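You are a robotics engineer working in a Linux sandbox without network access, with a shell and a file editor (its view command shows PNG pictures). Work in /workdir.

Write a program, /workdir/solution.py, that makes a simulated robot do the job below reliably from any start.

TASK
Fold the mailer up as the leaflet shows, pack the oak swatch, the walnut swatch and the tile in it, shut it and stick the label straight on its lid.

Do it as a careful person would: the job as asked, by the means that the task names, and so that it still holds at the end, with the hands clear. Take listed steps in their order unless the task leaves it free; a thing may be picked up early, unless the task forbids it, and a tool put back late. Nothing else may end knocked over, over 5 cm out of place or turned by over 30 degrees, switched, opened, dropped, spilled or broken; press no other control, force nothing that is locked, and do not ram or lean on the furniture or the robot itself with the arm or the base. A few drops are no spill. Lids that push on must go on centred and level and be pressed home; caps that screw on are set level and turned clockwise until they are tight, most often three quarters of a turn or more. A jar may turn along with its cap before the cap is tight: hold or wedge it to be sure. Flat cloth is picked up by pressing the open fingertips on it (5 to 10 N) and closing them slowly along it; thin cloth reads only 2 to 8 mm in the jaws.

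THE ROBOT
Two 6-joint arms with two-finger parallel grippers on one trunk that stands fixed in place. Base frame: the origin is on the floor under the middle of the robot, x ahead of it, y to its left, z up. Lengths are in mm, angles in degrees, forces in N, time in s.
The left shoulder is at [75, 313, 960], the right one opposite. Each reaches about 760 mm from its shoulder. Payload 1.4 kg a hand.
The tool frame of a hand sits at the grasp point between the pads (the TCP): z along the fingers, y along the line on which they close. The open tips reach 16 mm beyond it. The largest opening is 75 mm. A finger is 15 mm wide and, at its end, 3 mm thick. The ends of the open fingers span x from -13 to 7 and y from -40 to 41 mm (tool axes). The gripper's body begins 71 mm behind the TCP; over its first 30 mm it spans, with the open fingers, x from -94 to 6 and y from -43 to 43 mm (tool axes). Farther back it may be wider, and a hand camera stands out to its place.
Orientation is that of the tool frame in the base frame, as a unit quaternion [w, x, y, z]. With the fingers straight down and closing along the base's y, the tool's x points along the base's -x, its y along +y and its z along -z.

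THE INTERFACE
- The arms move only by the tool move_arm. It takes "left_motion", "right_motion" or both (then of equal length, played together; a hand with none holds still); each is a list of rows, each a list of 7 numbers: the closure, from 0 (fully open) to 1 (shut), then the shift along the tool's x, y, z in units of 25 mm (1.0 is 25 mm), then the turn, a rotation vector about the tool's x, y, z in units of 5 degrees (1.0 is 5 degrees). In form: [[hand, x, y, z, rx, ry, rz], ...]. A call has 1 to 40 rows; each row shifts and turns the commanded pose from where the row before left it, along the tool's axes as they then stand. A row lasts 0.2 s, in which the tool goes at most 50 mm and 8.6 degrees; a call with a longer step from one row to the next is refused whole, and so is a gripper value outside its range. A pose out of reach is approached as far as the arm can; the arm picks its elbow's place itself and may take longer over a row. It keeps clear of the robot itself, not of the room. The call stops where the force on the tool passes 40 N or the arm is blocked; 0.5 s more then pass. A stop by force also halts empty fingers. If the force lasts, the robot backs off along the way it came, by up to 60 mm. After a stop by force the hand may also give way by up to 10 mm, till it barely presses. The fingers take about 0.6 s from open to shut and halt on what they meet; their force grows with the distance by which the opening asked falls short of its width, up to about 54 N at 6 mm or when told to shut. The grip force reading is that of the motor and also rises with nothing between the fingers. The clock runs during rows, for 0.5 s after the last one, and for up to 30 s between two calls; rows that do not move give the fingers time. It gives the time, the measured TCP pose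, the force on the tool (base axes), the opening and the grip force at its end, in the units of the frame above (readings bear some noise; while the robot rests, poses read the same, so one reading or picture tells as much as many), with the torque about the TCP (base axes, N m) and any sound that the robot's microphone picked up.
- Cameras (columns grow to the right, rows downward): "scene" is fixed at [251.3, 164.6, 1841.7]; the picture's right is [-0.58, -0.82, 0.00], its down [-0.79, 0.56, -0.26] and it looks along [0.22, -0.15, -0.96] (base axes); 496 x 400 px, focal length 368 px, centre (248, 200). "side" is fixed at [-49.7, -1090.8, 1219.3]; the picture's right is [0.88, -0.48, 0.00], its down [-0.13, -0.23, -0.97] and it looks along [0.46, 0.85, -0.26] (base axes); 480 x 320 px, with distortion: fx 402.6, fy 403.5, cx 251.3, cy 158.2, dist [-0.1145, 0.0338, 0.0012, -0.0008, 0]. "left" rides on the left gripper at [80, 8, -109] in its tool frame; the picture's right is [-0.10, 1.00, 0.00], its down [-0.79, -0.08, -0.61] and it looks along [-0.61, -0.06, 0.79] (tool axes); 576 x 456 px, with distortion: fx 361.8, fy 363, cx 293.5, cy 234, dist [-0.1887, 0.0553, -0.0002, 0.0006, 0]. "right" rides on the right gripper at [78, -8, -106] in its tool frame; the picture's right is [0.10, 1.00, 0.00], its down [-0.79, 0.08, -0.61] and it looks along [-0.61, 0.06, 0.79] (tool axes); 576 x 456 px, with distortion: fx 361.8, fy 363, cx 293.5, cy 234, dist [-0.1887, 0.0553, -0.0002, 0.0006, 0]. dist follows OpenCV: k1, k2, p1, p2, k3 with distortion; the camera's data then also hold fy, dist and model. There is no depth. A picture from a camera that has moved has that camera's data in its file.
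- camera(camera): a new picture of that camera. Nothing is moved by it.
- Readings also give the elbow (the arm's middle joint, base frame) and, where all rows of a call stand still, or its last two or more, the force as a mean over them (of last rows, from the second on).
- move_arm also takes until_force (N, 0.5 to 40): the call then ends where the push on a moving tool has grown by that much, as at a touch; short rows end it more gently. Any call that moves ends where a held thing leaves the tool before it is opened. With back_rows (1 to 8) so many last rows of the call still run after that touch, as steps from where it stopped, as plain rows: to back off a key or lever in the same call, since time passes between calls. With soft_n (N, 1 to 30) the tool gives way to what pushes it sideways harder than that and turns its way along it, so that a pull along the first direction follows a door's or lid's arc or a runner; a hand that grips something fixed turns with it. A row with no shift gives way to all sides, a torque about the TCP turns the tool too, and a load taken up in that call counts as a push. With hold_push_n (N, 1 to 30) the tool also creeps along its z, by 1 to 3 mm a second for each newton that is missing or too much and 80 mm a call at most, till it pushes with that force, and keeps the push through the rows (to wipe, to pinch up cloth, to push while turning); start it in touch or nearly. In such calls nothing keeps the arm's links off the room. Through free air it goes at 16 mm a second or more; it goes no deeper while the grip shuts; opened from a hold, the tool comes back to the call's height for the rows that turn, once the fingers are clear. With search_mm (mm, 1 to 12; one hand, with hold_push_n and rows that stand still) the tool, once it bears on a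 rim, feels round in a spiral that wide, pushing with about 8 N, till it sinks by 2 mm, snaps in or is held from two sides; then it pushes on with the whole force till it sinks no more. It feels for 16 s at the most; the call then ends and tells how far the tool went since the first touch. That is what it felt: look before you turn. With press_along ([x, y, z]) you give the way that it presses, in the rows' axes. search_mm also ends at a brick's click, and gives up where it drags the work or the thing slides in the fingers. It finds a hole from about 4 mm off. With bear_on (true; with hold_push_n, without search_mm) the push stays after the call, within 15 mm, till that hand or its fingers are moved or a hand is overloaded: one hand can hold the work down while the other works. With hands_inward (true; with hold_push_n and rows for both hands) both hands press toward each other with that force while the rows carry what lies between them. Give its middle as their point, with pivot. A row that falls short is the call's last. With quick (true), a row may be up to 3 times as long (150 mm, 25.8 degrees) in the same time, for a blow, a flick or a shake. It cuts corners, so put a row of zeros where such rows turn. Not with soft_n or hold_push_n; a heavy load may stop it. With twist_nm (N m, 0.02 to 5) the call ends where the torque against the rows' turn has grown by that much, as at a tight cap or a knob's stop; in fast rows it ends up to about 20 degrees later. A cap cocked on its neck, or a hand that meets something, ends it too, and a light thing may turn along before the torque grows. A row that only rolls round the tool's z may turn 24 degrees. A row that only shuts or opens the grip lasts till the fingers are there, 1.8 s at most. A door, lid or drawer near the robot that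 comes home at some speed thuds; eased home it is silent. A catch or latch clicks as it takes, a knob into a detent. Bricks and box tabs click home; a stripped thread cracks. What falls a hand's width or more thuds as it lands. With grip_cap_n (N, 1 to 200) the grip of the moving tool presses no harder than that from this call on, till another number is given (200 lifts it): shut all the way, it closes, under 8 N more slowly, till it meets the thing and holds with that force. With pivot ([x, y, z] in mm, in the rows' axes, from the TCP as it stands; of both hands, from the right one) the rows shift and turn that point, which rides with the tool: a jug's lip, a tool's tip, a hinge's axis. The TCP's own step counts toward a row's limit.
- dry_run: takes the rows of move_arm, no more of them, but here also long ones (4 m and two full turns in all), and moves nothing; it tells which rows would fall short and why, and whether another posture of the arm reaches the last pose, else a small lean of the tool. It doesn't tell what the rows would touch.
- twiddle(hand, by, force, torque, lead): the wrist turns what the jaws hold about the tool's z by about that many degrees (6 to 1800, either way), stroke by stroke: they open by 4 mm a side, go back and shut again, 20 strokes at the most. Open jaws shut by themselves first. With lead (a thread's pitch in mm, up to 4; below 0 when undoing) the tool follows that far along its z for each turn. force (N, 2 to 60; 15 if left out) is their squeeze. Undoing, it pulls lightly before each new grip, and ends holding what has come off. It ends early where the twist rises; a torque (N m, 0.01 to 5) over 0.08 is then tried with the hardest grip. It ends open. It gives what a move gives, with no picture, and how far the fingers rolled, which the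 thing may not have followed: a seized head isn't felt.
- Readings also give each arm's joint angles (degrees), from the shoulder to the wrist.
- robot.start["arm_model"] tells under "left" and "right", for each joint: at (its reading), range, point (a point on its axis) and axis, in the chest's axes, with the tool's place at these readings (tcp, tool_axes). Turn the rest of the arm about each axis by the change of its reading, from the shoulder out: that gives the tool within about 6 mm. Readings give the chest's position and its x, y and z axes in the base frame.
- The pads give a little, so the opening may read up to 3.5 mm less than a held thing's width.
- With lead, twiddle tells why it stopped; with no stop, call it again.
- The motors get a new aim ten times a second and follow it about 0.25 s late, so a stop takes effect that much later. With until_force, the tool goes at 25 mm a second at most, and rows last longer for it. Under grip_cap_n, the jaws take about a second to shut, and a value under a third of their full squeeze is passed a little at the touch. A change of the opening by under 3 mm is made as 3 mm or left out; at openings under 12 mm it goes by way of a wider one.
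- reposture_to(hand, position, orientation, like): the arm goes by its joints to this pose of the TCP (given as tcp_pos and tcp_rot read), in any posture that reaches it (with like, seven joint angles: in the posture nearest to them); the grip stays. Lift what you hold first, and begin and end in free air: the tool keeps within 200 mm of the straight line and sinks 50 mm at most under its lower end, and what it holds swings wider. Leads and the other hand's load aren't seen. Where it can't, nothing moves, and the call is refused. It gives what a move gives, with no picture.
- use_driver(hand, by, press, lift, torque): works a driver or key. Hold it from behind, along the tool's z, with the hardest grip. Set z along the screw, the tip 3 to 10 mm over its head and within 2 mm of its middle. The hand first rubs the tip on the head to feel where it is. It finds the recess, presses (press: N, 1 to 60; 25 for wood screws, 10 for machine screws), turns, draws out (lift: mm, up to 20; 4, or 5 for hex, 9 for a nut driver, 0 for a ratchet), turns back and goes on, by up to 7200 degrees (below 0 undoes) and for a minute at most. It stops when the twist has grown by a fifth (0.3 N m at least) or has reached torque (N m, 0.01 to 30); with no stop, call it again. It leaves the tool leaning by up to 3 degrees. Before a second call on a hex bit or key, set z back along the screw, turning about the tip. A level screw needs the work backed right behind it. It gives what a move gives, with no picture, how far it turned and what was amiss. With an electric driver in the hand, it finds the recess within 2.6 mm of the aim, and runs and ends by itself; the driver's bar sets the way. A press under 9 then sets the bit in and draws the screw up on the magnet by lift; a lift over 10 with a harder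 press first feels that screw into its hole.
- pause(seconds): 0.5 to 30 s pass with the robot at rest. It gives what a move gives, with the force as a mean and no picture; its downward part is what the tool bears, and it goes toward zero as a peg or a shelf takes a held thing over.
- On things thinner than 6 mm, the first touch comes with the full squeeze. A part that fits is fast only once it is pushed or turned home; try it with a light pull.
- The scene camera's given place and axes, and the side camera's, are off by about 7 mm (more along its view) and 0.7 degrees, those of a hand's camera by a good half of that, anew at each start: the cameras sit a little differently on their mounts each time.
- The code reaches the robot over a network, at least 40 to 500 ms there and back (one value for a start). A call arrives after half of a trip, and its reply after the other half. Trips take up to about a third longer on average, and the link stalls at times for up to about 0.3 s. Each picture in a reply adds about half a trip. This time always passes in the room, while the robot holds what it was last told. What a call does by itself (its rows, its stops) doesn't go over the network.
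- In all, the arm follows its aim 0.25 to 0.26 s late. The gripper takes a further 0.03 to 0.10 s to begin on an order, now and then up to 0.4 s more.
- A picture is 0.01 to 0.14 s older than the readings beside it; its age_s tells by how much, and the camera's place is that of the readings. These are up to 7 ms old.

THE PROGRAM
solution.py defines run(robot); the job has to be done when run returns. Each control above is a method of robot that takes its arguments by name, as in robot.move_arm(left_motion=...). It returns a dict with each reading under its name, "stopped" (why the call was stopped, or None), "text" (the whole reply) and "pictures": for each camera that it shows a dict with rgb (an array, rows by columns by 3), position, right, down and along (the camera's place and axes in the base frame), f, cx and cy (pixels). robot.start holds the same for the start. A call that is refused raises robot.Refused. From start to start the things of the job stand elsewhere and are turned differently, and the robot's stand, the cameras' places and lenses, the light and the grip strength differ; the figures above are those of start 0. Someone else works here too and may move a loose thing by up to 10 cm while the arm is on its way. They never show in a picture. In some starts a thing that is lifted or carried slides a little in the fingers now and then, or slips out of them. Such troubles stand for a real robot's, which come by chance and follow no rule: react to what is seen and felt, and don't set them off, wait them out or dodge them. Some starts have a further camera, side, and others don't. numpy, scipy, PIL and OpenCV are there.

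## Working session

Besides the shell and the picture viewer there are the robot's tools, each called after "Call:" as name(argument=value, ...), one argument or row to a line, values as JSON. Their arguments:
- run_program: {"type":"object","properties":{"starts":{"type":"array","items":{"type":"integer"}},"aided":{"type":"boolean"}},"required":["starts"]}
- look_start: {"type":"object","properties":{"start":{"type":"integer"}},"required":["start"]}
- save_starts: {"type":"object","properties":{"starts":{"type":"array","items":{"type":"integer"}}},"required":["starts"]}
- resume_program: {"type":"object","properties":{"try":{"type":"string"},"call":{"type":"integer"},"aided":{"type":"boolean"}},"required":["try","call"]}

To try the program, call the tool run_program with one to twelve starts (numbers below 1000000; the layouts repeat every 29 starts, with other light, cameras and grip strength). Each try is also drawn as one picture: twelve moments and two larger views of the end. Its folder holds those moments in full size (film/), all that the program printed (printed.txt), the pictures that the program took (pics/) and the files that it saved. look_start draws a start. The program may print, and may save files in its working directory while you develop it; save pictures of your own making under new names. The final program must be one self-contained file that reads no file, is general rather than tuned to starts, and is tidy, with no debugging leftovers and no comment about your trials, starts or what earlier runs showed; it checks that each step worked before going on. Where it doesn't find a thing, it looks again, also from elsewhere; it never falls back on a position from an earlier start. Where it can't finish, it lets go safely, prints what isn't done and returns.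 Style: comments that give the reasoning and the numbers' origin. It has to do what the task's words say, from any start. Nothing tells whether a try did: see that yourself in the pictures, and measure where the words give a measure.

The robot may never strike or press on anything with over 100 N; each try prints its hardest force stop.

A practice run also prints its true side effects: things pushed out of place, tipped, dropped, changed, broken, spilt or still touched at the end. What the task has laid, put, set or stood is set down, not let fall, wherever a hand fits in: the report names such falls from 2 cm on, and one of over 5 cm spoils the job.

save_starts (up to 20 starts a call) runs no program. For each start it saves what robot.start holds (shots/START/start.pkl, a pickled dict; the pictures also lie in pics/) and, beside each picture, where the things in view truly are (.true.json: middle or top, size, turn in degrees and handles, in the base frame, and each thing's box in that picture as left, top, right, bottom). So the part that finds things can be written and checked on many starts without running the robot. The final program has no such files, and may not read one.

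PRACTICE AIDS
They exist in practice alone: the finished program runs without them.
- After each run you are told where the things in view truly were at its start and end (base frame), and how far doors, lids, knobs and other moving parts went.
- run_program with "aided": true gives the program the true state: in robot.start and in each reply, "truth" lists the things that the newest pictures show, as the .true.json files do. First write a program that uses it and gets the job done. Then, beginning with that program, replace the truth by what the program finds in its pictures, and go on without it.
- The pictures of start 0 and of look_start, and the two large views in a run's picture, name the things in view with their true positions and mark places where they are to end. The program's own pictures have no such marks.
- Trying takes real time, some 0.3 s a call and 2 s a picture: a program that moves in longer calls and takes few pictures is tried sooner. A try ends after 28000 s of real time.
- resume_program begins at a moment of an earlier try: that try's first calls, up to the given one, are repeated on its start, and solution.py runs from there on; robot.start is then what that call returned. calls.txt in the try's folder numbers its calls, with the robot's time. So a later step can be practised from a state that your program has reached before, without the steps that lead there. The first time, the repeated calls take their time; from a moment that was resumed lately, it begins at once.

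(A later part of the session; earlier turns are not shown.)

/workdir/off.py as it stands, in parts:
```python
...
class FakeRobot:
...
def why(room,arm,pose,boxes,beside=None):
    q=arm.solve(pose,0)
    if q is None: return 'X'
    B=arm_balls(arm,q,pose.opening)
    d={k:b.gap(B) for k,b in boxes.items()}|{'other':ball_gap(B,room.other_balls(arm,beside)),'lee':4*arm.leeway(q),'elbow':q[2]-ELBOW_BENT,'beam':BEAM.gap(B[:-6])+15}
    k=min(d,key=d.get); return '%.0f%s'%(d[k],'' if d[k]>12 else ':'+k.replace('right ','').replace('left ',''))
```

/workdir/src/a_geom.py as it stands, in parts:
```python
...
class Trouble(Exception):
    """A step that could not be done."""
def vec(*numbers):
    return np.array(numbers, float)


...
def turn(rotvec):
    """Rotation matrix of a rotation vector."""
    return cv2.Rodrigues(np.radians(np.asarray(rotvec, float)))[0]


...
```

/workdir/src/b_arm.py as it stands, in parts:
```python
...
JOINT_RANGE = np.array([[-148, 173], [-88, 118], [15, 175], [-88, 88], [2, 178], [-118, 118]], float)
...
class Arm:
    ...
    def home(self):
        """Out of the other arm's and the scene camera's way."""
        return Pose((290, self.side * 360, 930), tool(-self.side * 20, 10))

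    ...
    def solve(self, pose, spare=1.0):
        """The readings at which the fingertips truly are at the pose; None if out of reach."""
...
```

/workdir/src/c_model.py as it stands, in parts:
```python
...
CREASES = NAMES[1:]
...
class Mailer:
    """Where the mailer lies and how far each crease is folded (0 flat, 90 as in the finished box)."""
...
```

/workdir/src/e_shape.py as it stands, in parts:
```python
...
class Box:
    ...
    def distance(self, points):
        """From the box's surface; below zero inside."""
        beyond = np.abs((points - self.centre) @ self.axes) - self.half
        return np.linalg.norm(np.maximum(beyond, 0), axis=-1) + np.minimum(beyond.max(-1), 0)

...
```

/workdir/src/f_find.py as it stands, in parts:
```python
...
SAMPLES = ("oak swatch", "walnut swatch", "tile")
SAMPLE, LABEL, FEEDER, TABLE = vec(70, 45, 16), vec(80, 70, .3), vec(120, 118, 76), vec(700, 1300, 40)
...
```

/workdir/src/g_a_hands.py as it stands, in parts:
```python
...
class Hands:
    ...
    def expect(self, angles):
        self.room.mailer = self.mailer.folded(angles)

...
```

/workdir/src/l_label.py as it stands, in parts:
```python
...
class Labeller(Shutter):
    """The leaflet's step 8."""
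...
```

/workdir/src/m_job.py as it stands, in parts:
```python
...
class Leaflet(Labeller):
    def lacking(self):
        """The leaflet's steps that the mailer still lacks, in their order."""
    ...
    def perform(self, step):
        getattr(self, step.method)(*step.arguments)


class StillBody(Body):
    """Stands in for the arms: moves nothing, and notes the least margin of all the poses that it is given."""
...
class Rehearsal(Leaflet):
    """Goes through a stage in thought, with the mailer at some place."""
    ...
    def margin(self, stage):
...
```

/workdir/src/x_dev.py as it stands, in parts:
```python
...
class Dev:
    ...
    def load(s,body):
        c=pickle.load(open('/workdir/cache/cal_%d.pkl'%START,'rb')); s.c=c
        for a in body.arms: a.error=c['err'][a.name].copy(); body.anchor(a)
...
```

```bash
cd /workdir && cat src/l_label.py src/m_job.py src/x_dev.py; cat mk.sh off.py t.py
```

```text
# ---------------------------------------------------------------- the label

PEEL_EDGE = -11.5       # where the label leaves the feeder, from its middle; 24 mm stand out
CORNER = vec(31, 11)    # the fingertips hold it this far beside its middle, and this far from that line
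LID_TOP, LABEL_U = 65.0, 20.0


class LabelGrip:
    """Jaws above and below a near corner of the label (end 1: the right one).

    The camera is on their right (side 1) or left, and skew turns them in their own plane."""

    def __init__(self, end, side, skew):
        self.end, self.side, self.skew = end, side, skew

    def holding(self, label, slope, opening=0.0):
        """The label lies flat but for that corner, which is bent up by the slope."""
        place = vec(self.end * CORNER[0], PEEL_EDGE - CORNER[1] * cos(slope), CORNER[1] * sin(slope))
        return Pose(label.centre + label.axes @ place,
                    tool(label.yaw + 90 + 90 * self.side, self.skew, self.side * (slope - 90)), opening)

    def taking(self, label, slope):
        """Before the label, with the lower fingertip under it, gripping it, peeling it, and clear of the feeder."""
        grip, axes = self.holding(label, slope), label.axes * (self.end, 1, 1)
        lower = label.centre + axes @ (CORNER[0], PEEL_EDGE - CORNER[1] - 2, -7)
        under = Pose(lower + 15 * grip.R[:, 1] * np.sign(grip.R[2, 1]), grip.R, 30)
        peeled = grip.swung(label.centre + axes @ (24, 0, 0), -14 * self.end * axes[:, 1])
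        return [under.but(axes @ (0, -30, 0)), under, grip, peeled,
                peeled.but(axes @ (-12, 0, 40)), peeled.but(axes @ (-20, 0, 85))]

    def laying(self, label, slope):
        """The label slopes straight out of the jaws, so its far edge touches first; then it is let down flat."""
        edge, R = label.centre + label.axes @ (0, LABEL[1] / 2, 0), self.holding(label, slope).R

        def hanging(angle):
            hinge = edge + (LABEL[1] / 2 - PEEL_EDGE) * label.axes @ (0, -cos(angle), sin(angle))
            return Pose(self.holding(label, slope).p + hinge - label.centre - PEEL_EDGE * label.axes[:, 1], R)

        return [hanging(slope).but(Z * 45)] + [hanging(angle) for angle in np.linspace(slope + 6, 0, 6)]


class Labeller(Shutter):
    """The leaflet's step 8."""

    def label_place(self):
        """As in the leaflet: a little to the right of the lid's middle, to be read from the front."""
        return Box(self.mailer.point(LABEL_U, 0, LID_TOP), LABEL, self.mailer.axes)

    def laying_slope(self, grip):
        """The flattest slope at which the hand can lay the label, or None."""
        return next((slope for slope in (22, 28, 35, 42)
                     if self.room.margin(self.right, grip.laying(self.label_place(), slope), ("lid",)) > 3), None)

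    def take_label(self, label):
        """Peel the label off by a corner. Pulled by the middle or straight out, it takes the feeder along."""
        arm, found = self.right, []
        for side, skew in ((-1, -15), (-1, -30), (-1, -45), (1, 15), (1, 30), (1, 0)):
            grip = LabelGrip(1, side, skew)
            found += [(abs(skew + 15) + abs(slope - 33), grip, slope) for slope in (25, 33, 42, 52)
                      if self.room.margin(arm, grip.taking(label, slope), ("feeder",)) > 14 and self.laying_slope(grip)]
        if not found:
            raise Trouble("the label is out of reach")
        _, grip, slope = min(found, key=lambda each: each[0])
        before, under, held, *away = grip.taking(label, slope)
        self.approach(arm, before, label.axes @ (0, -10, 25))
        self.move(arm, under, step=8, rest=1)
        self.body.settle(arm, within=1.5)
        self.move(arm, under.toward(held, .5), held, step=3, rest=2)
        self.move(arm, *[pose.but(push=Z * 1.5) for pose in away], step=4, rest=1)
        return grip

    def lay_label(self, grip):
        """Lay the label down, pin it with the left hand and draw the right one out from under its corner."""
        arm, place = self.right, self.label_place()
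        over, *down = grip.laying(place, self.laying_slope(grip))
        self.approach(arm, over, Z * 30)
        self.move(arm, down[0], step=8, rest=1)
        self.body.settle(arm, within=1)
        self.move(arm, *down[1:], step=3, rest=1)
        self.press({self.left: bearing_on(self.mailer.point(LABEL_U - 18, 8, LID_TOP), tool(self.mailer.yaw - 20, 42), -Z)}, 8)
        up = arm.goal.R[:, 1] * np.sign(arm.goal.R[2, 1])
        free = arm.goal.but(up * 7, 14)
        self.move(arm, free, rest=1)
        self.move(arm, free.but(place.axes @ (0, -30, 3)), free.but(place.axes @ (20, -45, 30)), step=6)
        self.lift_off(self.left)

    def dab(self, u, v):
        return bearing_on(self.mailer.point(LABEL_U + u, v, LID_TOP), tool(self.mailer.yaw + 45, 24), -Z)

    def smooth_label(self):
        """Press it on all over, from the middle outward. Rubbing would push the light box about."""
        arm = self.left
        self.approach(arm, self.dab(0, 0).but(Z * 8))
        for u in (0, 16, 32, -16, -32):
            for v in (0, 24, -24):
                pose = self.dab(u, v)
                self.move(arm, pose.but(Z * 10), pose, pose.but(push=-Z * 10), step=8, rest=2)
                self.move(arm, pose, pose.but(Z * 10), step=8)
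        self.lift_off(arm)

    def stick_label(self):
        grip = self.take_label(self.label)
        self.lay_label(grip)
        self.go_home(self.right)
        self.smooth_label()
        self.labelled = True

# ---------------------------------------------------------------- what is still to do

# name; the stage, which has its own place on the table; the method and its arguments; the creases that it bends
Step = namedtuple("Step", "name stage method arguments creases", defaults=((), ()))


class Leaflet(Labeller):
    def lacking(self):
        """The leaflet's steps that the mailer still lacks, in their order."""
        angle = self.mailer.angles
        if max(angle["left outer"], angle["right outer"]) < 45:
            if angle["front"] < STARTED:
                yield Step("lift the front wall's edge", "walls", "start_flap", ("front", 22, 25), ["front"])
            if angle["front"] < 78:
                yield Step("fold up the front wall", "walls", "fold_front", (), ["front"])
            if angle["back"] < 25 and angle["tuck"] < STARTED:
                yield Step("lift the tuck flap's edge", "walls", "start_flap", ["tuck"], ["tuck"])
            if angle["back"] < 70:
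                yield Step("fold up the back wall", "walls", "fold_back", (), ["back", "lid", "tuck"])
        for side in ("right", "left"):
            ears = [ear for ear in (side + " front ear", side + " back ear") if angle[ear] < 74]
            if ears and angle[side + " outer"] < 45:
                yield Step("fold in the %s ears" % side, "ends", "fold_ears", (side, ears), ears)
        for side in ("left", "right"):
            outer, top, inner = parts = [side + part for part in (" outer", " top", " inner")]
            if angle[outer] < 75 or angle[top] + angle[inner] < 150:
                yield Step("roll up the %s side wall" % side, "ends", "roll_side", [side], parts)
        for name in SAMPLES:
            if name not in self.packed:
                yield Step("pack the " + name, "lid", "pack", [name])
        if angle["lid"] < 80:
            if angle["lid"] < -14:
                yield Step("raise the lid", "lid", "raise_lid", (), ["lid"])
            for side in ("left", "right"):
                if angle[side + " wing"] < 83:
                    yield Step("fold in the %s wing" % side, "lid", "fold_wing", [side], ["lid", side + " wing"])
            if angle["tuck"] < 62:
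                yield Step("fold in the tuck flap", "lid", "fold_tuck", (), ["lid", "tuck"])
            yield Step("shut the lid", "lid", "shut_lid", (), ["lid", "tuck"])
        if not self.labelled:
            yield Step("stick on the label", "label", "stick_label")

    def perform(self, step):
        getattr(self, step.method)(*step.arguments)


class StillBody(Body):
    """Stands in for the arms: moves nothing, and notes the least margin of all the poses that it is given."""

    def __init__(self, body):
        self.left, self.right = self.arms = [copy(arm) for arm in body.arms]
        self.room, self.least, self.heard = None, {}, ""

    def move(self, arm, *poses, **options):
        for pose in poses[::-2]:
            self.note(arm, pose)
        arm.q, arm.goal, arm.opening = arm.solve(poses[-1], spare=0), poses[-1], poses[-1].opening
        return True

    def note(self, arm, pose):
        margin = self.room.margin(arm, [pose], boxes=self.room.things)
        self.least[self.tag] = min(margin, self.least.get(self.tag, np.inf))
        if margin < -60:
            raise Trouble("out of reach")

    def move_both(self, goals, **options):
        return all([self.move(arm, *poses) for arm, poses in goals.items()])

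    def settle(self, *arms, **options):
        return 0

    def pause(self, seconds):
        pass


class Rehearsal(Leaflet):
    """Goes through a stage in thought, with the mailer at some place."""

    def __init__(self, job, mailer):
        self.body, self.room = StillBody(job.body), copy(job.room)
        self.left, self.right = self.body.arms
        self.room.body, self.room.mailer, self.body.room = self.body, mailer, self.room
        self.room.things = {name: box for name, box in job.room.things.items() if name not in SAMPLES}
        self.packed, self.labelled, self.label = set(SAMPLES), False, job.label

    def travel(self, arm, pose):
        self.body.move(arm, pose)

    def margin(self, stage):
        try:
            for step in [step for step in self.lacking() if step.stage == stage]:
                self.body.tag = step.name
                for arm in self.body.arms:
                    arm.q, arm.goal = arm.solve(arm.home()), arm.home()
                self.perform(step)
        except Trouble:
            return -np.inf
        return min(self.body.least.values(), default=np.inf)

# ---------------------------------------------------------------- dev only
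import os, pickle, re, time, sys
np.set_printoptions(precision=1, suppress=True, linewidth=200)
START = int((re.findall(r'start(\d+)', os.getcwd()) or [0])[0])
SHORT={'front':'F','back':'B','right front ear':'RFe','left front ear':'LFe','right back ear':'RBe','left back ear':'LBe','right outer':'Ro','left outer':'Lo','right top':'Rt','left top':'Lt','right inner':'Ri','left inner':'Li','lid':'lid','tuck':'tuck','right wing':'Rw','left wing':'Lw'}
def mine(n):
    n=n[7:].replace('wall top','top').replace(' wall','').replace(' flap','').replace('lid wing','wing'); return n
def log(*a):
    with open('log.txt','a') as f: f.write(' '.join(str(x) for x in a)+'\n')
class Dev:
    """wraps the robot: counts calls, keeps the newest truth"""
    def __init__(s,robot):
        s.r=robot; s.start=robot.start; s.Refused=robot.Refused; s.n=0; s.things={}; s.ang={}; s.fresh=set(); s.take(robot.start); s.shots=[]; s.t=0
    def take(s,r):
        t=r.get('truth',[]); s.fresh=set()
        for x in (t.get('things',[]) if isinstance(t,dict) else t):
            s.things[x['name']]=x
            if x['name'].startswith('mailer ') and 'now' in x: s.ang[mine(x['name'])]=x['now']; s.fresh.add(mine(x['name']))
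        s.t=r.get('t',getattr(s,'t',0))
    def __getattr__(s,name):
        def call(**k):
            r=getattr(s.r,name)(**k); s.n+=1; s.take(r)
            for key,v in r.items():
                if 'reach' in key or 'sound' in key or 'heard' in key: log('!! #%d'%s.n,key,str(v)[:160])
            for line in str(r.get('text','')).splitlines():
                if re.search(r'click|thud|crack|heard|sound|microph',line): log('!! #%d'%s.n,line[:140])
            if r.get('stopped'): log('!! #%d stopped'%s.n,r['stopped'])
            return r
        return call
    def load(s,body):
        c=pickle.load(open('/workdir/cache/cal_%d.pkl'%START,'rb')); s.c=c
        for a in body.arms: a.error=c['err'][a.name].copy(); body.anchor(a)
    def tomine(s,p):
        (o,y),(o2,y2)=s.c['true'],s.c['mine']; return o2+turn(Z*(y2-y))@(np.array(p,float)-o)
    def mailer(s):
        m=s.things['mailer']; return Mailer(s.tomine([*m['centre'][:2],740]),m['yaw']+s.c['mine'][1]-s.c['true'][1],s.ang)
    def state(s):
        m=s.things.get('mailer')
        return ' '.join('%s%s%g'%(SHORT[n],'=' if n in s.fresh else '~',round(s.ang[n])) for n in SHORT if abs(s.ang.get(n,0))>=1)+(' | %g %g %g y%g t%g'%(*m['centre'],m['yaw'],m['tilt']) if m else '')
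    def show(s,body,arm,M,tag=''):
        P=arm.at(); log('#%d'%s.n,tag,arm.name[0],M.own(P.p),'e',(P.p-arm.goal.p)@M.axes,'F',np.round(np.array(body.reply[arm.name+'_ft_force'])@M.axes),s.state())
    def snap(s,body,cam,tag=''):
        r=s.camera(camera=cam); s.shots.append(dict(cam=cam,pic=r['pictures'][cam],reply={k:v for k,v in body.reply.items() if k not in('pictures','text','truth')},ang=dict(s.ang),fresh=set(s.fresh),things=dict(s.things),tag=tag))
        pickle.dump(s.shots,open('shots.pkl','wb'))
    def save(s,body,name,extra=None):
        os.makedirs('st',exist_ok=True)
        pickle.dump(dict(arms=[a.__dict__|dict(goal=a.goal.__dict__) for a in body.arms],ang=s.ang,things=s.things,n=s.n,extra=extra,c=getattr(s,'c',None)),open('state_%s.pkl'%name if name else 'st/%d.pkl'%s.n,'wb'))
        if name: log('== saved',name,'at call',s.n,'t',s.t)
    def restore(s,body,path):
        d=pickle.load(open(path,'rb')); s.ang=d['ang']|s.ang; s.things=d['things']|s.things; s.n=d['n']; s.c=d['c']
        for a,x in zip(body.arms,d['arms']): a.__dict__.update(x); a.goal=Pose(**x['goal'])
        return d['extra']
EDGE={0:353,14:303,22:295,24:195}
class Aided:
    """truth in place of vision"""
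    def setup(s,path=None):
        d=s.robot
        if path: s.room.__dict__.update({k:v for k,v in d.restore(s.body,'/workdir/runs/'+path).items()}); s.room.table=Box(*s.room.table); s.room.things={k:Box(*v) for k,v in s.room.things.items()}; s.room.mailer=Mailer(*s.room.mailer); s.scene_error=s.room.__dict__.get('scene_error',np.zeros(6)); s.calibrated=True
        else:
            d.load(s.body); e=EDGE[START%29]; o=d.tomine((e+350,-15,720)); s.room.table=Box(o,(700,1300,40))
            s.room.things['leaflet']=Box(d.tomine((e+450+150,0,900)),(300,520,320))
            s.look_label(); s.look(False)
        s.hook()
    def hook(s):
        play=Body.play
        def logged(b,tracks,rest=0,**o):
            r=play(b,tracks,rest,**o)
            if MOCK:
                for a in tracks:
                    q=a.solve(a.goal,-9); a.q=q+a.flex(q,a.goal); a.read_pose=a.chain(a.q)[:2]; a.keep=a.q
                for a in b.arms:
                    if hasattr(a,'keep'): a.q=a.keep
                for a,t in tracks.items():
                    o2=b.other(a); ob=arm_balls(o2,o2.joints(*o2.aim),o2.opening)
                    w=min((min(BEAM.gap(B[:-6])+15,ball_gap(B,ob)),i) for i,(q,op) in enumerate(t) for B in [arm_balls(a,q,op)])
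                    if w[0]<12: log('!! commanded gap %.0f in row %d of %d'%(*w,len(t)),a.name)
                    w=min(a.leeway(q) for q,op in t)
                    if w<3: log('!! leeway %.1f'%w,a.name)
                    B=arm_balls(a,a.q,a.opening); w=ball_gap(B,arm_balls(o2,o2.q,o2.opening))
                    if w<12: log('!! hands gap %.0f'%w)
            if not MOCK: s.save(None)
            f=sys._getframe(1); names=[]
            while f and len(names)<9: names.append(f.f_code.co_name); f=f.f_back
            if 'travel' in names or 'settle' in names: return r
            s.note(tracks,[n for n in names if n not in('move','move_both','swing','logged','stroke')][0]); return r
        Body.play=logged
        settle=Body.settle
        def settled(b,*arms,**o):
            r=settle(b,*arms,**o); s.note(arms,'settled'); return r
        Body.settle=settled
    def note(s,arms,tag):
        M=s.mailer; d=s.robot
        log('#%d'%d.n,tag,*['%s %s e%s F%s o%.0f'%(a.name[0],np.round(M.own(a.at().p)),np.round((a.at().p-a.goal.p)@M.axes),np.round(np.array(s.body.reply[a.name+'_ft_force'])@M.axes),a.opening) for a in arms],d.state())
    def look_label(s):
        d=s.robot; x=d.things['label']; R=turn(Z*x['yaw'])
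        s.room.things['feeder']=Box(d.tomine(vec(*x['centre'][:2],778)+R@(0,48,0)),(120,118,76),R)
    def look(s,snap=True,expect=None):
        d=s.robot
        if MOCK and snap:
            if expect: s.room.mailer=expect
            return
        if snap: d.snap(s.body,'scene')
        s.room.mailer=d.mailer()
        for k in SAMPLES: x=d.things[k]; s.room.things[k]=Box(d.tomine(x['centre']),SAMPLE,turn(Z*x['yaw']))
        log('look',d.state())
    def save(s,name):
        r=s.room; B=lambda b:(b.centre,2*b.half,b.axes)
        s.robot.save(s.body,name,dict(scene_error=s.scene_error,table=B(r.table),things={k:B(v) for k,v in r.things.items()},mailer=(r.mailer.origin,r.mailer.yaw,r.mailer.angles)))
MOCK='mock' in os.getcwd()
#!/bin/bash
cd /workdir; cat src/[a-w]_*.py src/x_dev.py "$@" > solution.py; python3 -c "import ast;ast.parse(open('solution.py').read())"
import glob,pickle,json,time,os,re,sys
exec(''.join(open(f).read() for f in sorted(glob.glob('/workdir/src/[a-w]_*.py'))))
np.set_printoptions(precision=1,suppress=True,linewidth=200)
class FakeRobot:
    def __init__(s,n=0): s.start=pickle.load(open('/workdir/shots/%d/start.pkl'%n,'rb'))
def world(F=(425,70,-90),angles=None,edge=353):
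    j=Hands(FakeRobot()); r=j.room; r.table=Box((edge+350,-15,720),(700,1300,40)); r.things={'leaflet':Box((edge+600,0,900),(300,520,320))}
    r.mailer=Mailer((F[0],F[1],740),F[2],angles or {'front':88,'back':82,'lid':-42,'tuck':5})
    return j
def put(arm,pose):
    arm.q=arm.solve(pose,-5); arm.opening=pose.opening; arm.goal=pose; arm.aim=arm.chain(arm.q)[:2]
def why(room,arm,pose,boxes,beside=None):
    q=arm.solve(pose,0)
    if q is None: return 'X'
    B=arm_balls(arm,q,pose.opening)
    d={k:b.gap(B) for k,b in boxes.items()}|{'other':ball_gap(B,room.other_balls(arm,beside)),'lee':4*arm.leeway(q),'elbow':q[2]-ELBOW_BENT,'beam':BEAM.gap(B[:-6])+15}
    k=min(d,key=d.get); return '%.0f%s'%(d[k],'' if d[k]>12 else ':'+k.replace('right ','').replace('left ',''))
from off import *
j=Labeller(FakeRobot()); r=j.room; r.table=Box((640,-15,720),(700,1300,40)); r.things={'leaflet':Box((1000,0,900),(250,450,320))}
A={'walls':{},'ends':{'front':88,'back':83,'lid':-45,'tuck':5}}
A['lid']={k:90 for k in CREASES}|{'lid':-50,'tuck':5,'left wing':0,'right wing':0}
st=sys.argv[1]; t0=time.time()
X_,Y_,W_={'walls':((380,400,420,440),(-10,30,70),(-10,0,10)),'ends':((390,410,430),(10,50,90,130),(-100,-90,-80,-70)),'lid':((400,420,440),(-40,0,40,80),(-100,-90,-80))}[st]
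for w in W_:
  for x in X_:
    o=[]
    for y in Y_:
        h=Rehearsal(j,Mailer((x,y,740),w,A[st])); m=h.margin(st); k=min(h.body.least,key=h.body.least.get); o.append('%4.0f %-14s'%(m,k.replace('the ','').replace('fold ','')[:14]))
    print(st,w,x,*o)
print(Y_,(time.time()-t0)/len(X_)/len(Y_)/len(W_))
```

```bash
cd /workdir && ls && ls runs | tail -70 | tr '\n' ' ' && cat e35.py; ls e*.py | tr '\n' ' '; cat mock2.py mk2.sh lg2.sh
```

```text
avg.py
cache
cal.py
cal2.py
crop.py
e1.py
e10.py
e11.py
e12.py
e13.py
e14.py
e15.py
e16.py
e17.py
e18.py
e19.py
e2.py
e20.py
e21.py
e22.py
e23.py
e24.py
e25.py
e26.py
e27.py
e28.py
e29.py
e3.py
e30.py
e31.py
e32.py
e33.py
e34.py
e35.py
e4.py
e5.py
e6.py
e7.py
e8.py
e9.py
ed.py
kin.py
last.sh
lg.sh
lg2.sh
lib0.py
mk.sh
mk2.sh
mock.py
mock2.py
mock_extra.py
mont.py
off.py
p1.py
p2.py
pics
runs
shots
solution.py
src
start0
t.py
v
004_start0 005_start0 006_start0 007_start0 008_start0 009_start0 010_start0 011_start0 012_start0 012_start14 012_start22 012_start29 013_start0 014_start0 015_start0 016_start0 017_start0 018_start0 019_start0 020_start0 021_start0 022_start0 023_start0 024_start0 025_start0 026_start0 027_start0 028_start0 029_start0 030_start0 031_start0 031_start14 031_start22 032_start0 033_start14 033_start22 033_start29 034_start0 035_start0 036_start0 037_start0 038_start0 039_start0 040_start0 041_start0 042_start0 043_start0 044_start0 045_start0 046_start0 047_start0 048_start0 049_start0 050_start0 051_start0 052_start0 053_start0 054_start0 054_start14 055_start0 056_start0 057_start0 058_start0 059_start0 060_start0 061_start0 063_start1 063_start14 063_start19 063_start4 class J(Aided,Labeller):
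    def grab(s,tag):
        d=s.robot; M=s.mailer; L,R=s.body.arms; V=[]
        def take(cam):
            v=s.scene() if cam=='scene' else s.hand_view(getattr(s,cam))
            V.append(dict(cam=cam,data=s.last,eye=v.eye,axes=v.axes,hidden=np.packbits(v.hidden)))
        mid=M.point(0,15,30)
        for a in (L,R): s.room.travel(a,s.aimed(vec(300,330*a.side,1000),mid))
        take('scene'); take('left'); take('right')
        for a in (L,R):
            P=s.aimed(mid+(-45,95*a.side,215),mid,-25*a.side)
            try: s.room.travel(a,P); take(a.name); s.room.travel(a,s.aimed(vec(300,330*a.side,1000),mid))
            except Trouble as e: log('!! no near view',e)
        T=d.mailer()
        pickle.dump(dict(tag=tag,views=V,true=(T.origin,T.yaw,T.angles),guess=(M.origin,M.yaw,M.angles),things={k:(d.tomine(x['centre']),x.get('yaw',0)+d.c['mine'][1]-d.c['true'][1]) for k,x in d.things.items() if k in SAMPLES+('label',)}),open('look_%03d_%s.pkl'%(d.n,tag),'wb'))
    def picture(s,camera):
        s.last=Looker.picture(s,camera); return s.last
    def look(s,tag,expect={},packed=()):
        d=s.robot; s.room.mailer=s.mailer.folded(expect); s.grab(tag); s.room.mailer=d.mailer()
        for k in SAMPLES:
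            x=d.things[k]; s.room.things[k]=Box(d.tomine(x['centre']),SAMPLE,turn(Z*(x['yaw']+d.c['mine'][1]-d.c['true'][1])))
            if np.all(np.abs(s.mailer.own(s.room.things[k].centre))<(93,56,60)): del s.room.things[k]
        log('look',tag,d.state()); s.save(tag)
def run(robot):
    j=J(Dev(robot)); d=j.robot; L,R=j.body.arms; room=j.room
    j.stand_aside(); log('survey',j.survey(j.scene()))
    m=d.things['mailer']; j.calibrate(); log('misses',j.misses,'scene',j.scene_error)
    j.stand_aside(); log('survey',j.survey(j.scene()))
    d.c=dict(true=(vec(*m['centre'][:2],740),m['yaw']),mine=(j.mailer.origin,m['yaw']+wrap(j.mailer.yaw-m['yaw'])))
    log('== frame',d.c['mine'][0]-d.c['true'][0],round(d.c['mine'][1]-d.c['true'][1],1),'edge %.0f'%room.edge,[(room.things[k].centre-d.tomine(d.things[k]['centre'])) for k in SAMPLES],L.error[:12],R.error[:12])
    j.hook()
    S=Mailer((np.clip(room.edge+55,390,415),30,room.top),0); F=Mailer((425,70,room.top),-90)
    busy=np.vstack([footprint(stations(j.route(S))),footprint([F]),[S.point(u,v,8) for u in(-50,0,50) for v in(310,340)],[F.point(u,v,8) for u in(-260,-300) for v in(-50,0,50)]])
    j.go_home(L,R)
    for k in SAMPLES:
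        if np.linalg.norm(busy-room.things[k].centre,axis=1).min()<55: j.park(k,busy)
    j.look('parked')
    for i in range(10):
        M=j.mailer
        if norm((M.origin-S.origin)[:2])<12 and abs(wrap(M.yaw))<5: break
        j.slide_once(S); j.go_home(L,R); j.scene(); room.mailer=d.mailer(); log('look slide',d.state())
    j.look('sideways')
    for i in range(3):
        j.start_flap(L,'front',22,25); j.look('front_started',{'front':13})
        if j.mailer.angles['front']>9: break
    j.fold_front(148); j.look('front',{'front':88})
    for i in range(3):
        j.start_flap(L,'tuck'); j.look('tuck_started',{'tuck':13})
        if j.mailer.angles['tuck']>9: break
    j.fold_back(148); j.look('back',{'back':82,'lid':-45})
    assert j.mailer.angles['back']>65
    j.carry(F); j.look('carried')
    for arm in (R,L):
        o=j.body.other(arm); j.press({o:bearing_on(j.mailer.point(190*arm.side,0,CARD),tool(j.mailer.yaw+90,10),-Z)},12)
        for wall in ('front','back'):
            j.fold_ear(arm,wall,148); room.mailer=j.mailer.folded({arm.name+' '+wall+' ear':88})
        j.lift_off(o); j.look('ears_'+arm.name)
    for arm in (L,R):
        j.roll_side(arm); j.look('side_'+arm.name,{arm.name+' '+k:90 for k in('outer','top','inner')})
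        assert j.mailer.angles[arm.name+' outer']>75
    j.carry(Mailer((420,0,room.top),-90)); j.look('box')
    for name in SAMPLES:
        j.pack(name); j.look('packed_'+name[:3])
    for k in SAMPLES: log("==",k,j.mailer.own(d.tomine(d.things[k]['centre'])),wrap(d.things[k]['yaw']-j.mailer.yaw-90,180))
    j.raise_lid(); j.look('raised',{'lid':-5})
    for arm in (L,R):
        j.fold_wing(arm,157); j.look('wing_'+arm.name,{arm.name+' wing':90,'lid':0})
    j.fold_tuck(140); j.look('tuck',{'tuck':80,'lid':3})
    j.shut_lid(); j.look('shut',{'lid':90})
    assert j.mailer.angles['lid']>80
    label=j.spot_label(j.scene()); x=d.things['label']; log('== label',label.centre-d.tomine(x['centre']),label.yaw-x['yaw'])
    g=j.take_label(label); log('==',g.__dict__,j.laying_slope(g)); j.save('held')
    j.lay_label(g); j.go_home(R); j.smooth_label(); j.look('end')
    x=d.things['label']; log('== label',j.mailer.own(d.tomine(x['centre'])),x['yaw']-j.mailer.yaw,x['tilt'])
e1.py e10.py e11.py e12.py e13.py e14.py e15.py e16.py e17.py e18.py e19.py e2.py e20.py e21.py e22.py e23.py e24.py e25.py e26.py e27.py e28.py e29.py e3.py e30.py e31.py e32.py e33.py e34.py e35.py e4.py e5.py e6.py e7.py e8.py e9.py ed.py """offline planning check on all layouts: perfect arms, steps do what they expect. usage: mock2.py [jitter] layouts..."""
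from off import *
import traceback
from scipy.spatial.transform import Rotation as Rot
LAY=pickle.load(open('cache/layouts.pkl','rb'))
class Robot:
    def __init__(s,n):
        s.start=pickle.load(open('/workdir/shots/%d/start.pkl'%n,'rb')); s.r=dict(s.start); s.arms={k:Arm(k) for k in('left','right')}
        s.pose={k:(np.array(s.r[k+'_tcp_pos']),from_quaternion(s.r[k+'_tcp_rot'])) for k in s.arms}; s.t=0
    def move_arm(s,left_motion=None,right_motion=None,**o):
        for k,m in(('left',left_motion),('right',right_motion)):
            if not m: continue
            p,R=s.pose[k]
            for r in m:
                r=np.array(r); assert np.linalg.norm(r[1:4])*25<=50 and np.linalg.norm(r[4:])*5<=8.6
                p=p+R@r[1:4]*25; R=R@turn(r[4:]*5)
            s.pose[k]=p,R; q=s.arms[k].joints(p,R); s.r[k+'_tcp_pos']=p; s.r[k+'_tcp_rot']=np.roll(Rot.from_matrix(R).as_quat(),1); s.r[k+'_joint angles']=np.insert(q,2,0); s.r[k+'_opening']=75*(1-r[0])
        return dict(s.r,stopped=None)
    def pause(s,seconds): return dict(s.r,stopped=None)
Body.settle=lambda *a,**k:0
play=Body.play
def logged(b,tracks,rest=0,**o):
    j=b.job; r=play(b,tracks,rest,**o)
    for a in tracks:
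        q=a.solve(a.goal,-9); a.keep=q+a.flex(q,a.goal)
    for a in b.arms:
        if hasattr(a,'keep'): a.q=a.keep; a.read_pose=a.chain(a.q)[:2]
    def warn(k,w,lim):
        if w<lim: j.warn[j.cur,k]=min(j.warn.get((j.cur,k),99),w)
    for a,t in tracks.items():
        o2=b.other(a); ob=arm_balls(o2,o2.joints(*o2.aim),o2.opening)
        for q,op in t[::-2]:
            B=arm_balls(a,q,op); warn(a.name[0]+' self',min(BEAM.gap(B[:-6])+15,ball_gap(B,ob)),8); warn(a.name[0]+' lee',a.leeway(q),2); warn(a.name[0]+' elbow',q[2]-ELBOW_BENT,0)
            for k,box in (j.room.things.items() if j.room.table else ()):
                if not j.cur.endswith(k) and not (k in j.cur) and not('label' in j.cur and k=='feeder'): warn(a.name[0]+' '+k[:6],box.gap(B),8)
    return r
Body.play=logged
class J(Job):
    def get_bearings(s):
        d=LAY[s.n]; T=d['T']; o=vec(-10,0,0); r=s.room; s.stand_aside()
        r.table=Box(d['table'][0]+o,*d['table'][1:]); r.things={'leaflet':Box(d['leaflet'][0]+o,*d['leaflet'][1:])}
        r.mailer=Mailer(vec(*T['mailer']['centre'][:2],740)+o,T['mailer']['yaw']); A=turn(Z*T['label']['yaw']); s.label=Box(T['label']['centre']+o,LABEL,A)
        r.things['feeder']=Box(s.label.centre+A@(0,48,-37),FEEDER,A)
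        for k in SAMPLES: r.things[k]=Box(T[k]['centre']+o,SAMPLE,turn(Z*T[k]['yaw']))
        s.go_home(*s.body.arms); s.look([])
    def look(s,creases):
        if JIT and s.cur.startswith(('slide','carry')): s.room.mailer=s.mailer.shifted(*s.rng.uniform(-1,1,3)*(12,12,5.5))
        s.cur='look'; s.go_looking()
    def next_step(s):
        st=Job.next_step(s); s.cur=st[0] if st else ''; s.seq.append(s.cur); return st
    def withdraw(s): raise
    def check_still(s,*a,**k): pass
    def take_sample(s,name,pose): s.approach(s.left,pose,Z*28); s.move(s.left,pose.but(opening=0)); return pose
exec(open('mock_extra.py').read())
JIT=int(sys.argv[1])
for n in [int(a) for a in sys.argv[2:]] or range(29):
    j=J(Robot(n)); j.n=n; j.body.job=j; j.warn={}; j.cur='start'; j.seq=[]; j.rng=np.random.default_rng(n+100*JIT); t0=time.time(); res='ok'
    try: j.work()
    except Trouble as e: res='FAIL '+j.cur+': '+str(e)+' @'+traceback.extract_tb(e.__traceback__)[-2].name
    c=Counter(x.split()[0] for x in j.seq)
    print(n,res,'park%d slide%d carry%d'%(c['set'],c['slide'],c['carry']),'; '.join('%s/%s %.0f'%(a.replace('the ','').replace('fold ','')[:16],b,w) for (a,b),w in j.warn.items()),flush=True)
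#!/bin/bash
# mock all layouts on two processes
cd /workdir; export OMP_NUM_THREADS=1 OPENBLAS_NUM_THREADS=1; j=$1; shift; L=(${@:-$(seq 0 28)}); A=(); B=(); for i in ${!L[@]}; do if ((i%2)); then B+=(${L[i]}); else A+=(${L[i]}); fi; done
python3 mock2.py $j ${A[@]} > /tmp/a.txt 2>&1 & [ ${#B[@]} -gt 0 ] && python3 mock2.py $j ${B[@]} > /tmp/b.txt 2>&1 || echo -n > /tmp/b.txt.x; wait; [ ${#B[@]} -eq 0 ] && echo -n > /tmp/b.txt; cat /tmp/a.txt /tmp/b.txt | grep -v "^[a-z].*: " | sort -n -s | cut -c1-330
#!/bin/bash
# like lg.sh but prints only the angles that changed
n=$(ls /workdir/runs | tail -1 | cut -c1-3)
for d in /workdir/runs/${n}_*; do echo "== $(basename $d)"; python3 - "$d" "${1:-.}" "${2:-400}" <<'PY'
import re,sys
last={};lm=None;out=[]
for l in open(sys.argv[1]+'/log.txt'):
    l=re.sub(r'-0([] ])',r'0\1',re.sub(r'\.( |\])',r'\1',re.sub(r' +',' ',re.sub(r'\[ +','[',l.rstrip()))))
    if not re.search(sys.argv[2],l) and not l.startswith(('!!','==')): continue
    if ' | ' in l or l.endswith('|'):
        h,m=l.rsplit('|',1); A=dict(re.findall(r' (\w+)[=~](-?\d+)',h)); h=re.sub(r' \w+[=~]-?\d+','',h)
        ch=['%s=%s'%(k,A.get(k,'0')) for k in dict.fromkeys(list(A)+list(last)) if abs(int(A.get(k,0))-int(last.get(k,0)))>=2 or l.startswith('look') and abs(int(A.get(k,0)))>1]
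        for c in ch: k,v=c.split('='); last[k]=v
        l=h.strip()+' '+' '.join(ch)+(' |'+m if m!=lm else ''); lm=m
    out.append(l[:220])
print('\n'.join(out[-int(sys.argv[3]):]))
PY
grep -A60 Traceback $d/printed.txt | tail -1; done; date +%H:%M
```

View /workdir/start0/pics/000_scene.png

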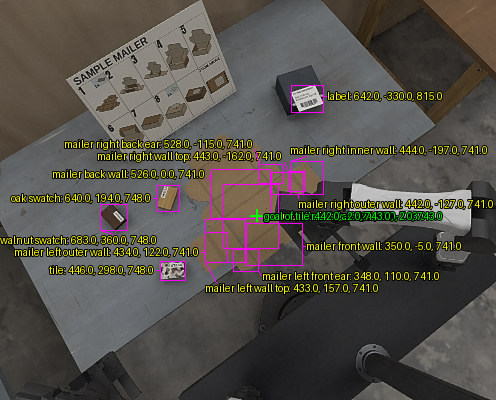

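```bash
cd /workdir && cat > t2.py <<'E'
from off import *
j=Labeller(FakeRobot()); r=j.room; r.table=Box((640,-15,720),(700,1300,40)); r.things={'leaflet':Box((1000,0,900),(250,450,320))}
A={k:90 for k in CREASES}|{'lid':-50,'tuck':5,'left wing':0,'right wing':0}
def note(self,arm,pose):
    m=self.room.margin(arm,[pose],boxes=self.room.things)
    if m<self.least.get(self.tag,(np.inf,))[0]: self.least[self.tag]=(m,arm.name[0]+why(self.room,arm,pose,{}).split(':')[-1][:3]+(str(int(np.argmin(np.minimum(arm.solve(pose,0)-JOINT_RANGE[:,0],JOINT_RANGE[:,1]-arm.solve(pose,0))))) if np.isfinite(m) else ''),sys._getframe(2).f_code.co_name[:6])
    if m<-60: raise Trouble('x')
StillBody.note=note
for w in eval(sys.argv[1]):
  for x in eval(sys.argv[2]):
    for y in eval(sys.argv[3]):
        h=Rehearsal(j,Mailer((x,y,740),w,A)); o=[]
        for step in [s for s in h.lacking() if s.stage=='lid']:
            h.body.tag=step.name
            for a in h.body.arms: a.q,a.goal=a.solve(a.home()),a.home()
            try: h.perform(step)
            except Trouble: h.expect({'raise_lid':{'lid':-3},'fold_wing':{'lid':-2},'fold_tuck':{'tuck':83},'shut_lid':{}}[step.method])
            o.append('%5.0f %-5s %-6s'%h.body.least[step.name])
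        print(w,x,'%3d'%y,*o)
E
python3 t2.py "(-100,-90,-80)" "(370,390,410)" "(-40,0,40)"
```

```text
-100 370 -40    64 r643  travel    10 l242  move       8 lelb3 move      20 l253  move      15 l153  travel
-100 370   0    64 r643  travel    10 l242  move      11 r242  move    -inf lX    move      30 l303  travel
-100 370  40    63 r633  travel    10 l242  move      12 r242  move    -inf lX    move      40 l403  travel
-100 390 -40    58 r583  travel    10 l242  move    -inf lX    travel    20 l253  move      -2 lelb3 travel
-100 390   0    58 r583  travel    10 l242  move       5 llee3 move       1 llee3 move      20 l203  travel
-100 390  40    56 r563  travel    10 l242  move      11 llee3 move    -inf lX    move      32 l323  travel
-100 410 -40    50 r503  travel    10 l242  move    -inf lX    travel    12 l123  travel  -inf lX    travel
-100 410   0    51 r513  travel    10 l242  move    -inf lX    travel     6 llee3 move       6 lelb3 travel
-100 410  40    49 r493  travel  -inf lX    travel  -inf lX    travel  -inf lX    move      22 l223  travel
-90 370 -40    47 r473  travel    10 l242  move      10 r242  move      20 l253  move      24 l243  travel
-90 370   0    47 r473  travel    10 l242  move      10 r242  move      20 l253  move      36 l363  travel
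-90 370  40    45 r453  travel    10 l242  move      10 r242  move       8 llee3 move      44 l443  travel
-90 390 -40    39 r393  travel    10 l242  move      10 r242  move      20 l253  move      13 l133  travel
-90 390   0    38 r383  travel    10 l242  move      10 r242  move      20 l253  move      28 l283  travel
-90 390  40    36 r363  travel    10 l242  move      10 r242  move       8 llee3 move      37 l373  travel
-90 410 -40    28 r283  travel    10 l242  move      -2 lelb3 move      13 l133  travel    -9 lelb3 travel
-90 410   0    28 r283  travel    10 l242  move      10 r242  move      20 l253  move      17 l173  travel
-90 410  40    25 r253  travel    -2 relb3 move      10 r242  move      10 llee3 move      29 l293  travel
-80 370 -40    25 r253  travel    12 l242  move      10 r242  move      20 l254  move      31 l313  travel
-80 370   0    24 r243  travel    11 l242  move      10 r242  move      20 l253  move      41 l413  travel
-80 370  40    19 r193  travel     8 relb3 move      10 r242  move      20 l253  move      49 l493  travel
-80 390 -40    10 relb3 travel    11 rlee3 move      10 r242  move      20 l254  move      22 l223  travel
-80 390   0     8 relb3 travel     5 rlee3 move      10 r242  move      20 l253  move      34 l343  travel
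-80 390  40    -1 relb3 travel  -inf rX    travel    10 r242  move      20 l253  move      43 l433  travel
-80 410 -40  -inf rX    travel  -inf rX    travel  -inf rX    travel    12 l123  travel    10 lelb3 travel
-80 410   0  -inf rX    travel  -inf rX    travel    10 r242  move      20 l253  move      25 l253  travel
-80 410  40  -inf rX    travel  -inf rX    travel    10 r242  move      20 l253  move      35 l353  travel
```

```bash
cd /workdir && cat > t3.py <<'E'
from off import *
LAY=pickle.load(open('cache/layouts.pkl','rb'))
for n in range(29):
    d=LAY[n]; T=d['T']; o=vec(-10,0,0); A=turn(Z*T['label']['yaw']); c=T['label']['centre']+o
    F=Box(c+A@(0,48,-37),FEEDER,A); t=Box(d['table'][0]+o,*d['table'][1:]); L=Box(d['leaflet'][0]+o,*d['leaflet'][1:])
    print(n,'edge %.0f'%(t.centre[0]-350),'leaf %.0f'%L.distance(vec(400,30,750)),'feeder',F.centre[:2].round(),'yaw %.0f'%F.yaw,'d %.0f'%F.distance(vec(400,30,750)),'M',(T['mailer']['centre']+o)[:2].round(),T['mailer']['yaw'],*[(T[k]['centre']+o)[:2].round() for k in SAMPLES])
E
python3 t3.py
```

```text
0 edge 336 leaf 410 feeder [ 678. -342.] yaw -105 d 382 M [428.  -3.] -88.0 [630. 194.] [673. 360.] [436. 298.]
1 edge 236 leaf 317 feeder [ 487. -396.] yaw -83 d 374 M [414. -99.] -68.0 [451. 358.] [563. 182.] [461. 241.]
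2 edge 236 leaf 311 feeder [ 338. -302.] yaw -69 d 256 M [405.  -8.] -42.0 [315. 371.] [469. 374.] [619. 421.]
3 edge 280 leaf 363 feeder [ 566. -396.] yaw -82 d 388 M [465.  71.] -113.0 [409. 481.] [452. 373.] [647. 246.]
4 edge 184 leaf 255 feeder [ 339. -335.] yaw -86 d 301 M [478. -71.] 48.0 [530. 180.] [450. 264.] [301. 367.]
5 edge 336 leaf 382 feeder [ 616. -212.] yaw -95 d 240 M [441. 137.] -77.0 [475. 422.] [482. 577.] [634. 392.]
6 edge 188 leaf 261 feeder [ 496. -443.] yaw -99 d 407 M [343. -87.] -90.0 [462. 144.] [380. 321.] [442. 429.]
7 edge 236 leaf 313 feeder [ 513. -469.] yaw -83 d 449 M [366. -58.] -121.0 [343. 210.] [322. 355.] [520. 293.]
8 edge 236 leaf 291 feeder [ 578. -309.] yaw -86 d 305 M [408. -44.] 106.0 [346. 430.] [433. 360.] [621. 407.]
9 edge 336 leaf 417 feeder [ 568. -373.] yaw -91 d 359 M [478. -27.] -120.0 [565. 255.] [563. 358.] [471. 295.]
10 edge 280 leaf 367 feeder [ 577. -454.] yaw -106 d 433 M [465. -44.] -124.0 [677. 201.] [516. 241.] [425. 189.]
11 edge 180 leaf 273 feeder [ 510. -336.] yaw -110 d 299 M [387. -58.] -65.0 [271. 397.] [408. 168.] [315. 249.]
12 edge 280 leaf 375 feeder [ 449. -363.] yaw -112 d 316 M [483.  40.] 1.0 [454. 447.] [638. 288.] [614. 456.]
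13 edge 332 leaf 413 feeder [ 494. -366.] yaw -114 d 323 M [442.  55.] -94.0 [565. 270.] [528. 493.] [701. 278.]
14 edge 280 leaf 356 feeder [ 598. -290.] yaw -89 d 295 M [380.  67.] -92.0 [416. 479.] [489. 364.] [612. 300.]
15 edge 236 leaf 309 feeder [ 501. -407.] yaw -91 d 378 M [361. -40.] -61.0 [408. 350.] [374. 219.] [665. 314.]
16 edge 280 leaf 372 feeder [ 543. -287.] yaw -119 d 265 M [464.  91.] 67.0 [495. 415.] [359. 409.] [638. 264.]
17 edge 280 leaf 362 feeder [ 426. -407.] yaw -114 d 358 M [505.  12.] 109.0 [383. 437.] [385. 301.] [504. 270.]
18 edge 280 leaf 367 feeder [ 430. -319.] yaw -53 d 269 M [393.  97.] -92.0 [377. 402.] [513. 286.] [620. 418.]
19 edge 332 leaf 385 feeder [ 497. -516.] yaw -106 d 476 M [ 512. -180.] 116.0 [428. 378.] [500. 253.] [683. 138.]
20 edge 280 leaf 365 feeder [ 634. -395.] yaw -77 d 413 M [391. -29.] -94.0 [439. 415.] [521. 188.] [544. 315.]
21 edge 280 leaf 363 feeder [ 620. -370.] yaw -106 d 373 M [445. -24.] -65.0 [624. 306.] [387. 325.] [626. 400.]
22 edge 280 leaf 356 feeder [ 607. -338.] yaw -77 d 350 M [436.  17.] -92.0 [385. 412.] [366. 301.] [474. 297.]
23 edge 236 leaf 306 feeder [ 368. -382.] yaw -90 d 352 M [ 448. -124.] 7.0 [344. 212.] [530. 224.] [394. 331.]
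24 edge 192 leaf 256 feeder [ 497. -379.] yaw -92 d 349 M [332. -80.] -49.0 [258. 284.] [404. 423.] [543. 198.]
25 edge 236 leaf 319 feeder [ 414. -331.] yaw -120 d 280 M [393.  66.] -112.0 [310. 369.] [483. 365.] [598. 337.]
26 edge 188 leaf 273 feeder [ 411. -480.] yaw -90 d 450 M [425. -36.] 161.0 [279. 338.] [270. 242.] [406. 237.]
27 edge 184 leaf 249 feeder [ 372. -368.] yaw -119 d 321 M [379. -92.] 65.0 [405. 200.] [420. 313.] [281. 223.]
28 edge 180 leaf 259 feeder [ 428. -338.] yaw -64 d 293 M [322.  24.] -87.0 [558. 296.] [274. 295.] [282. 408.]
```

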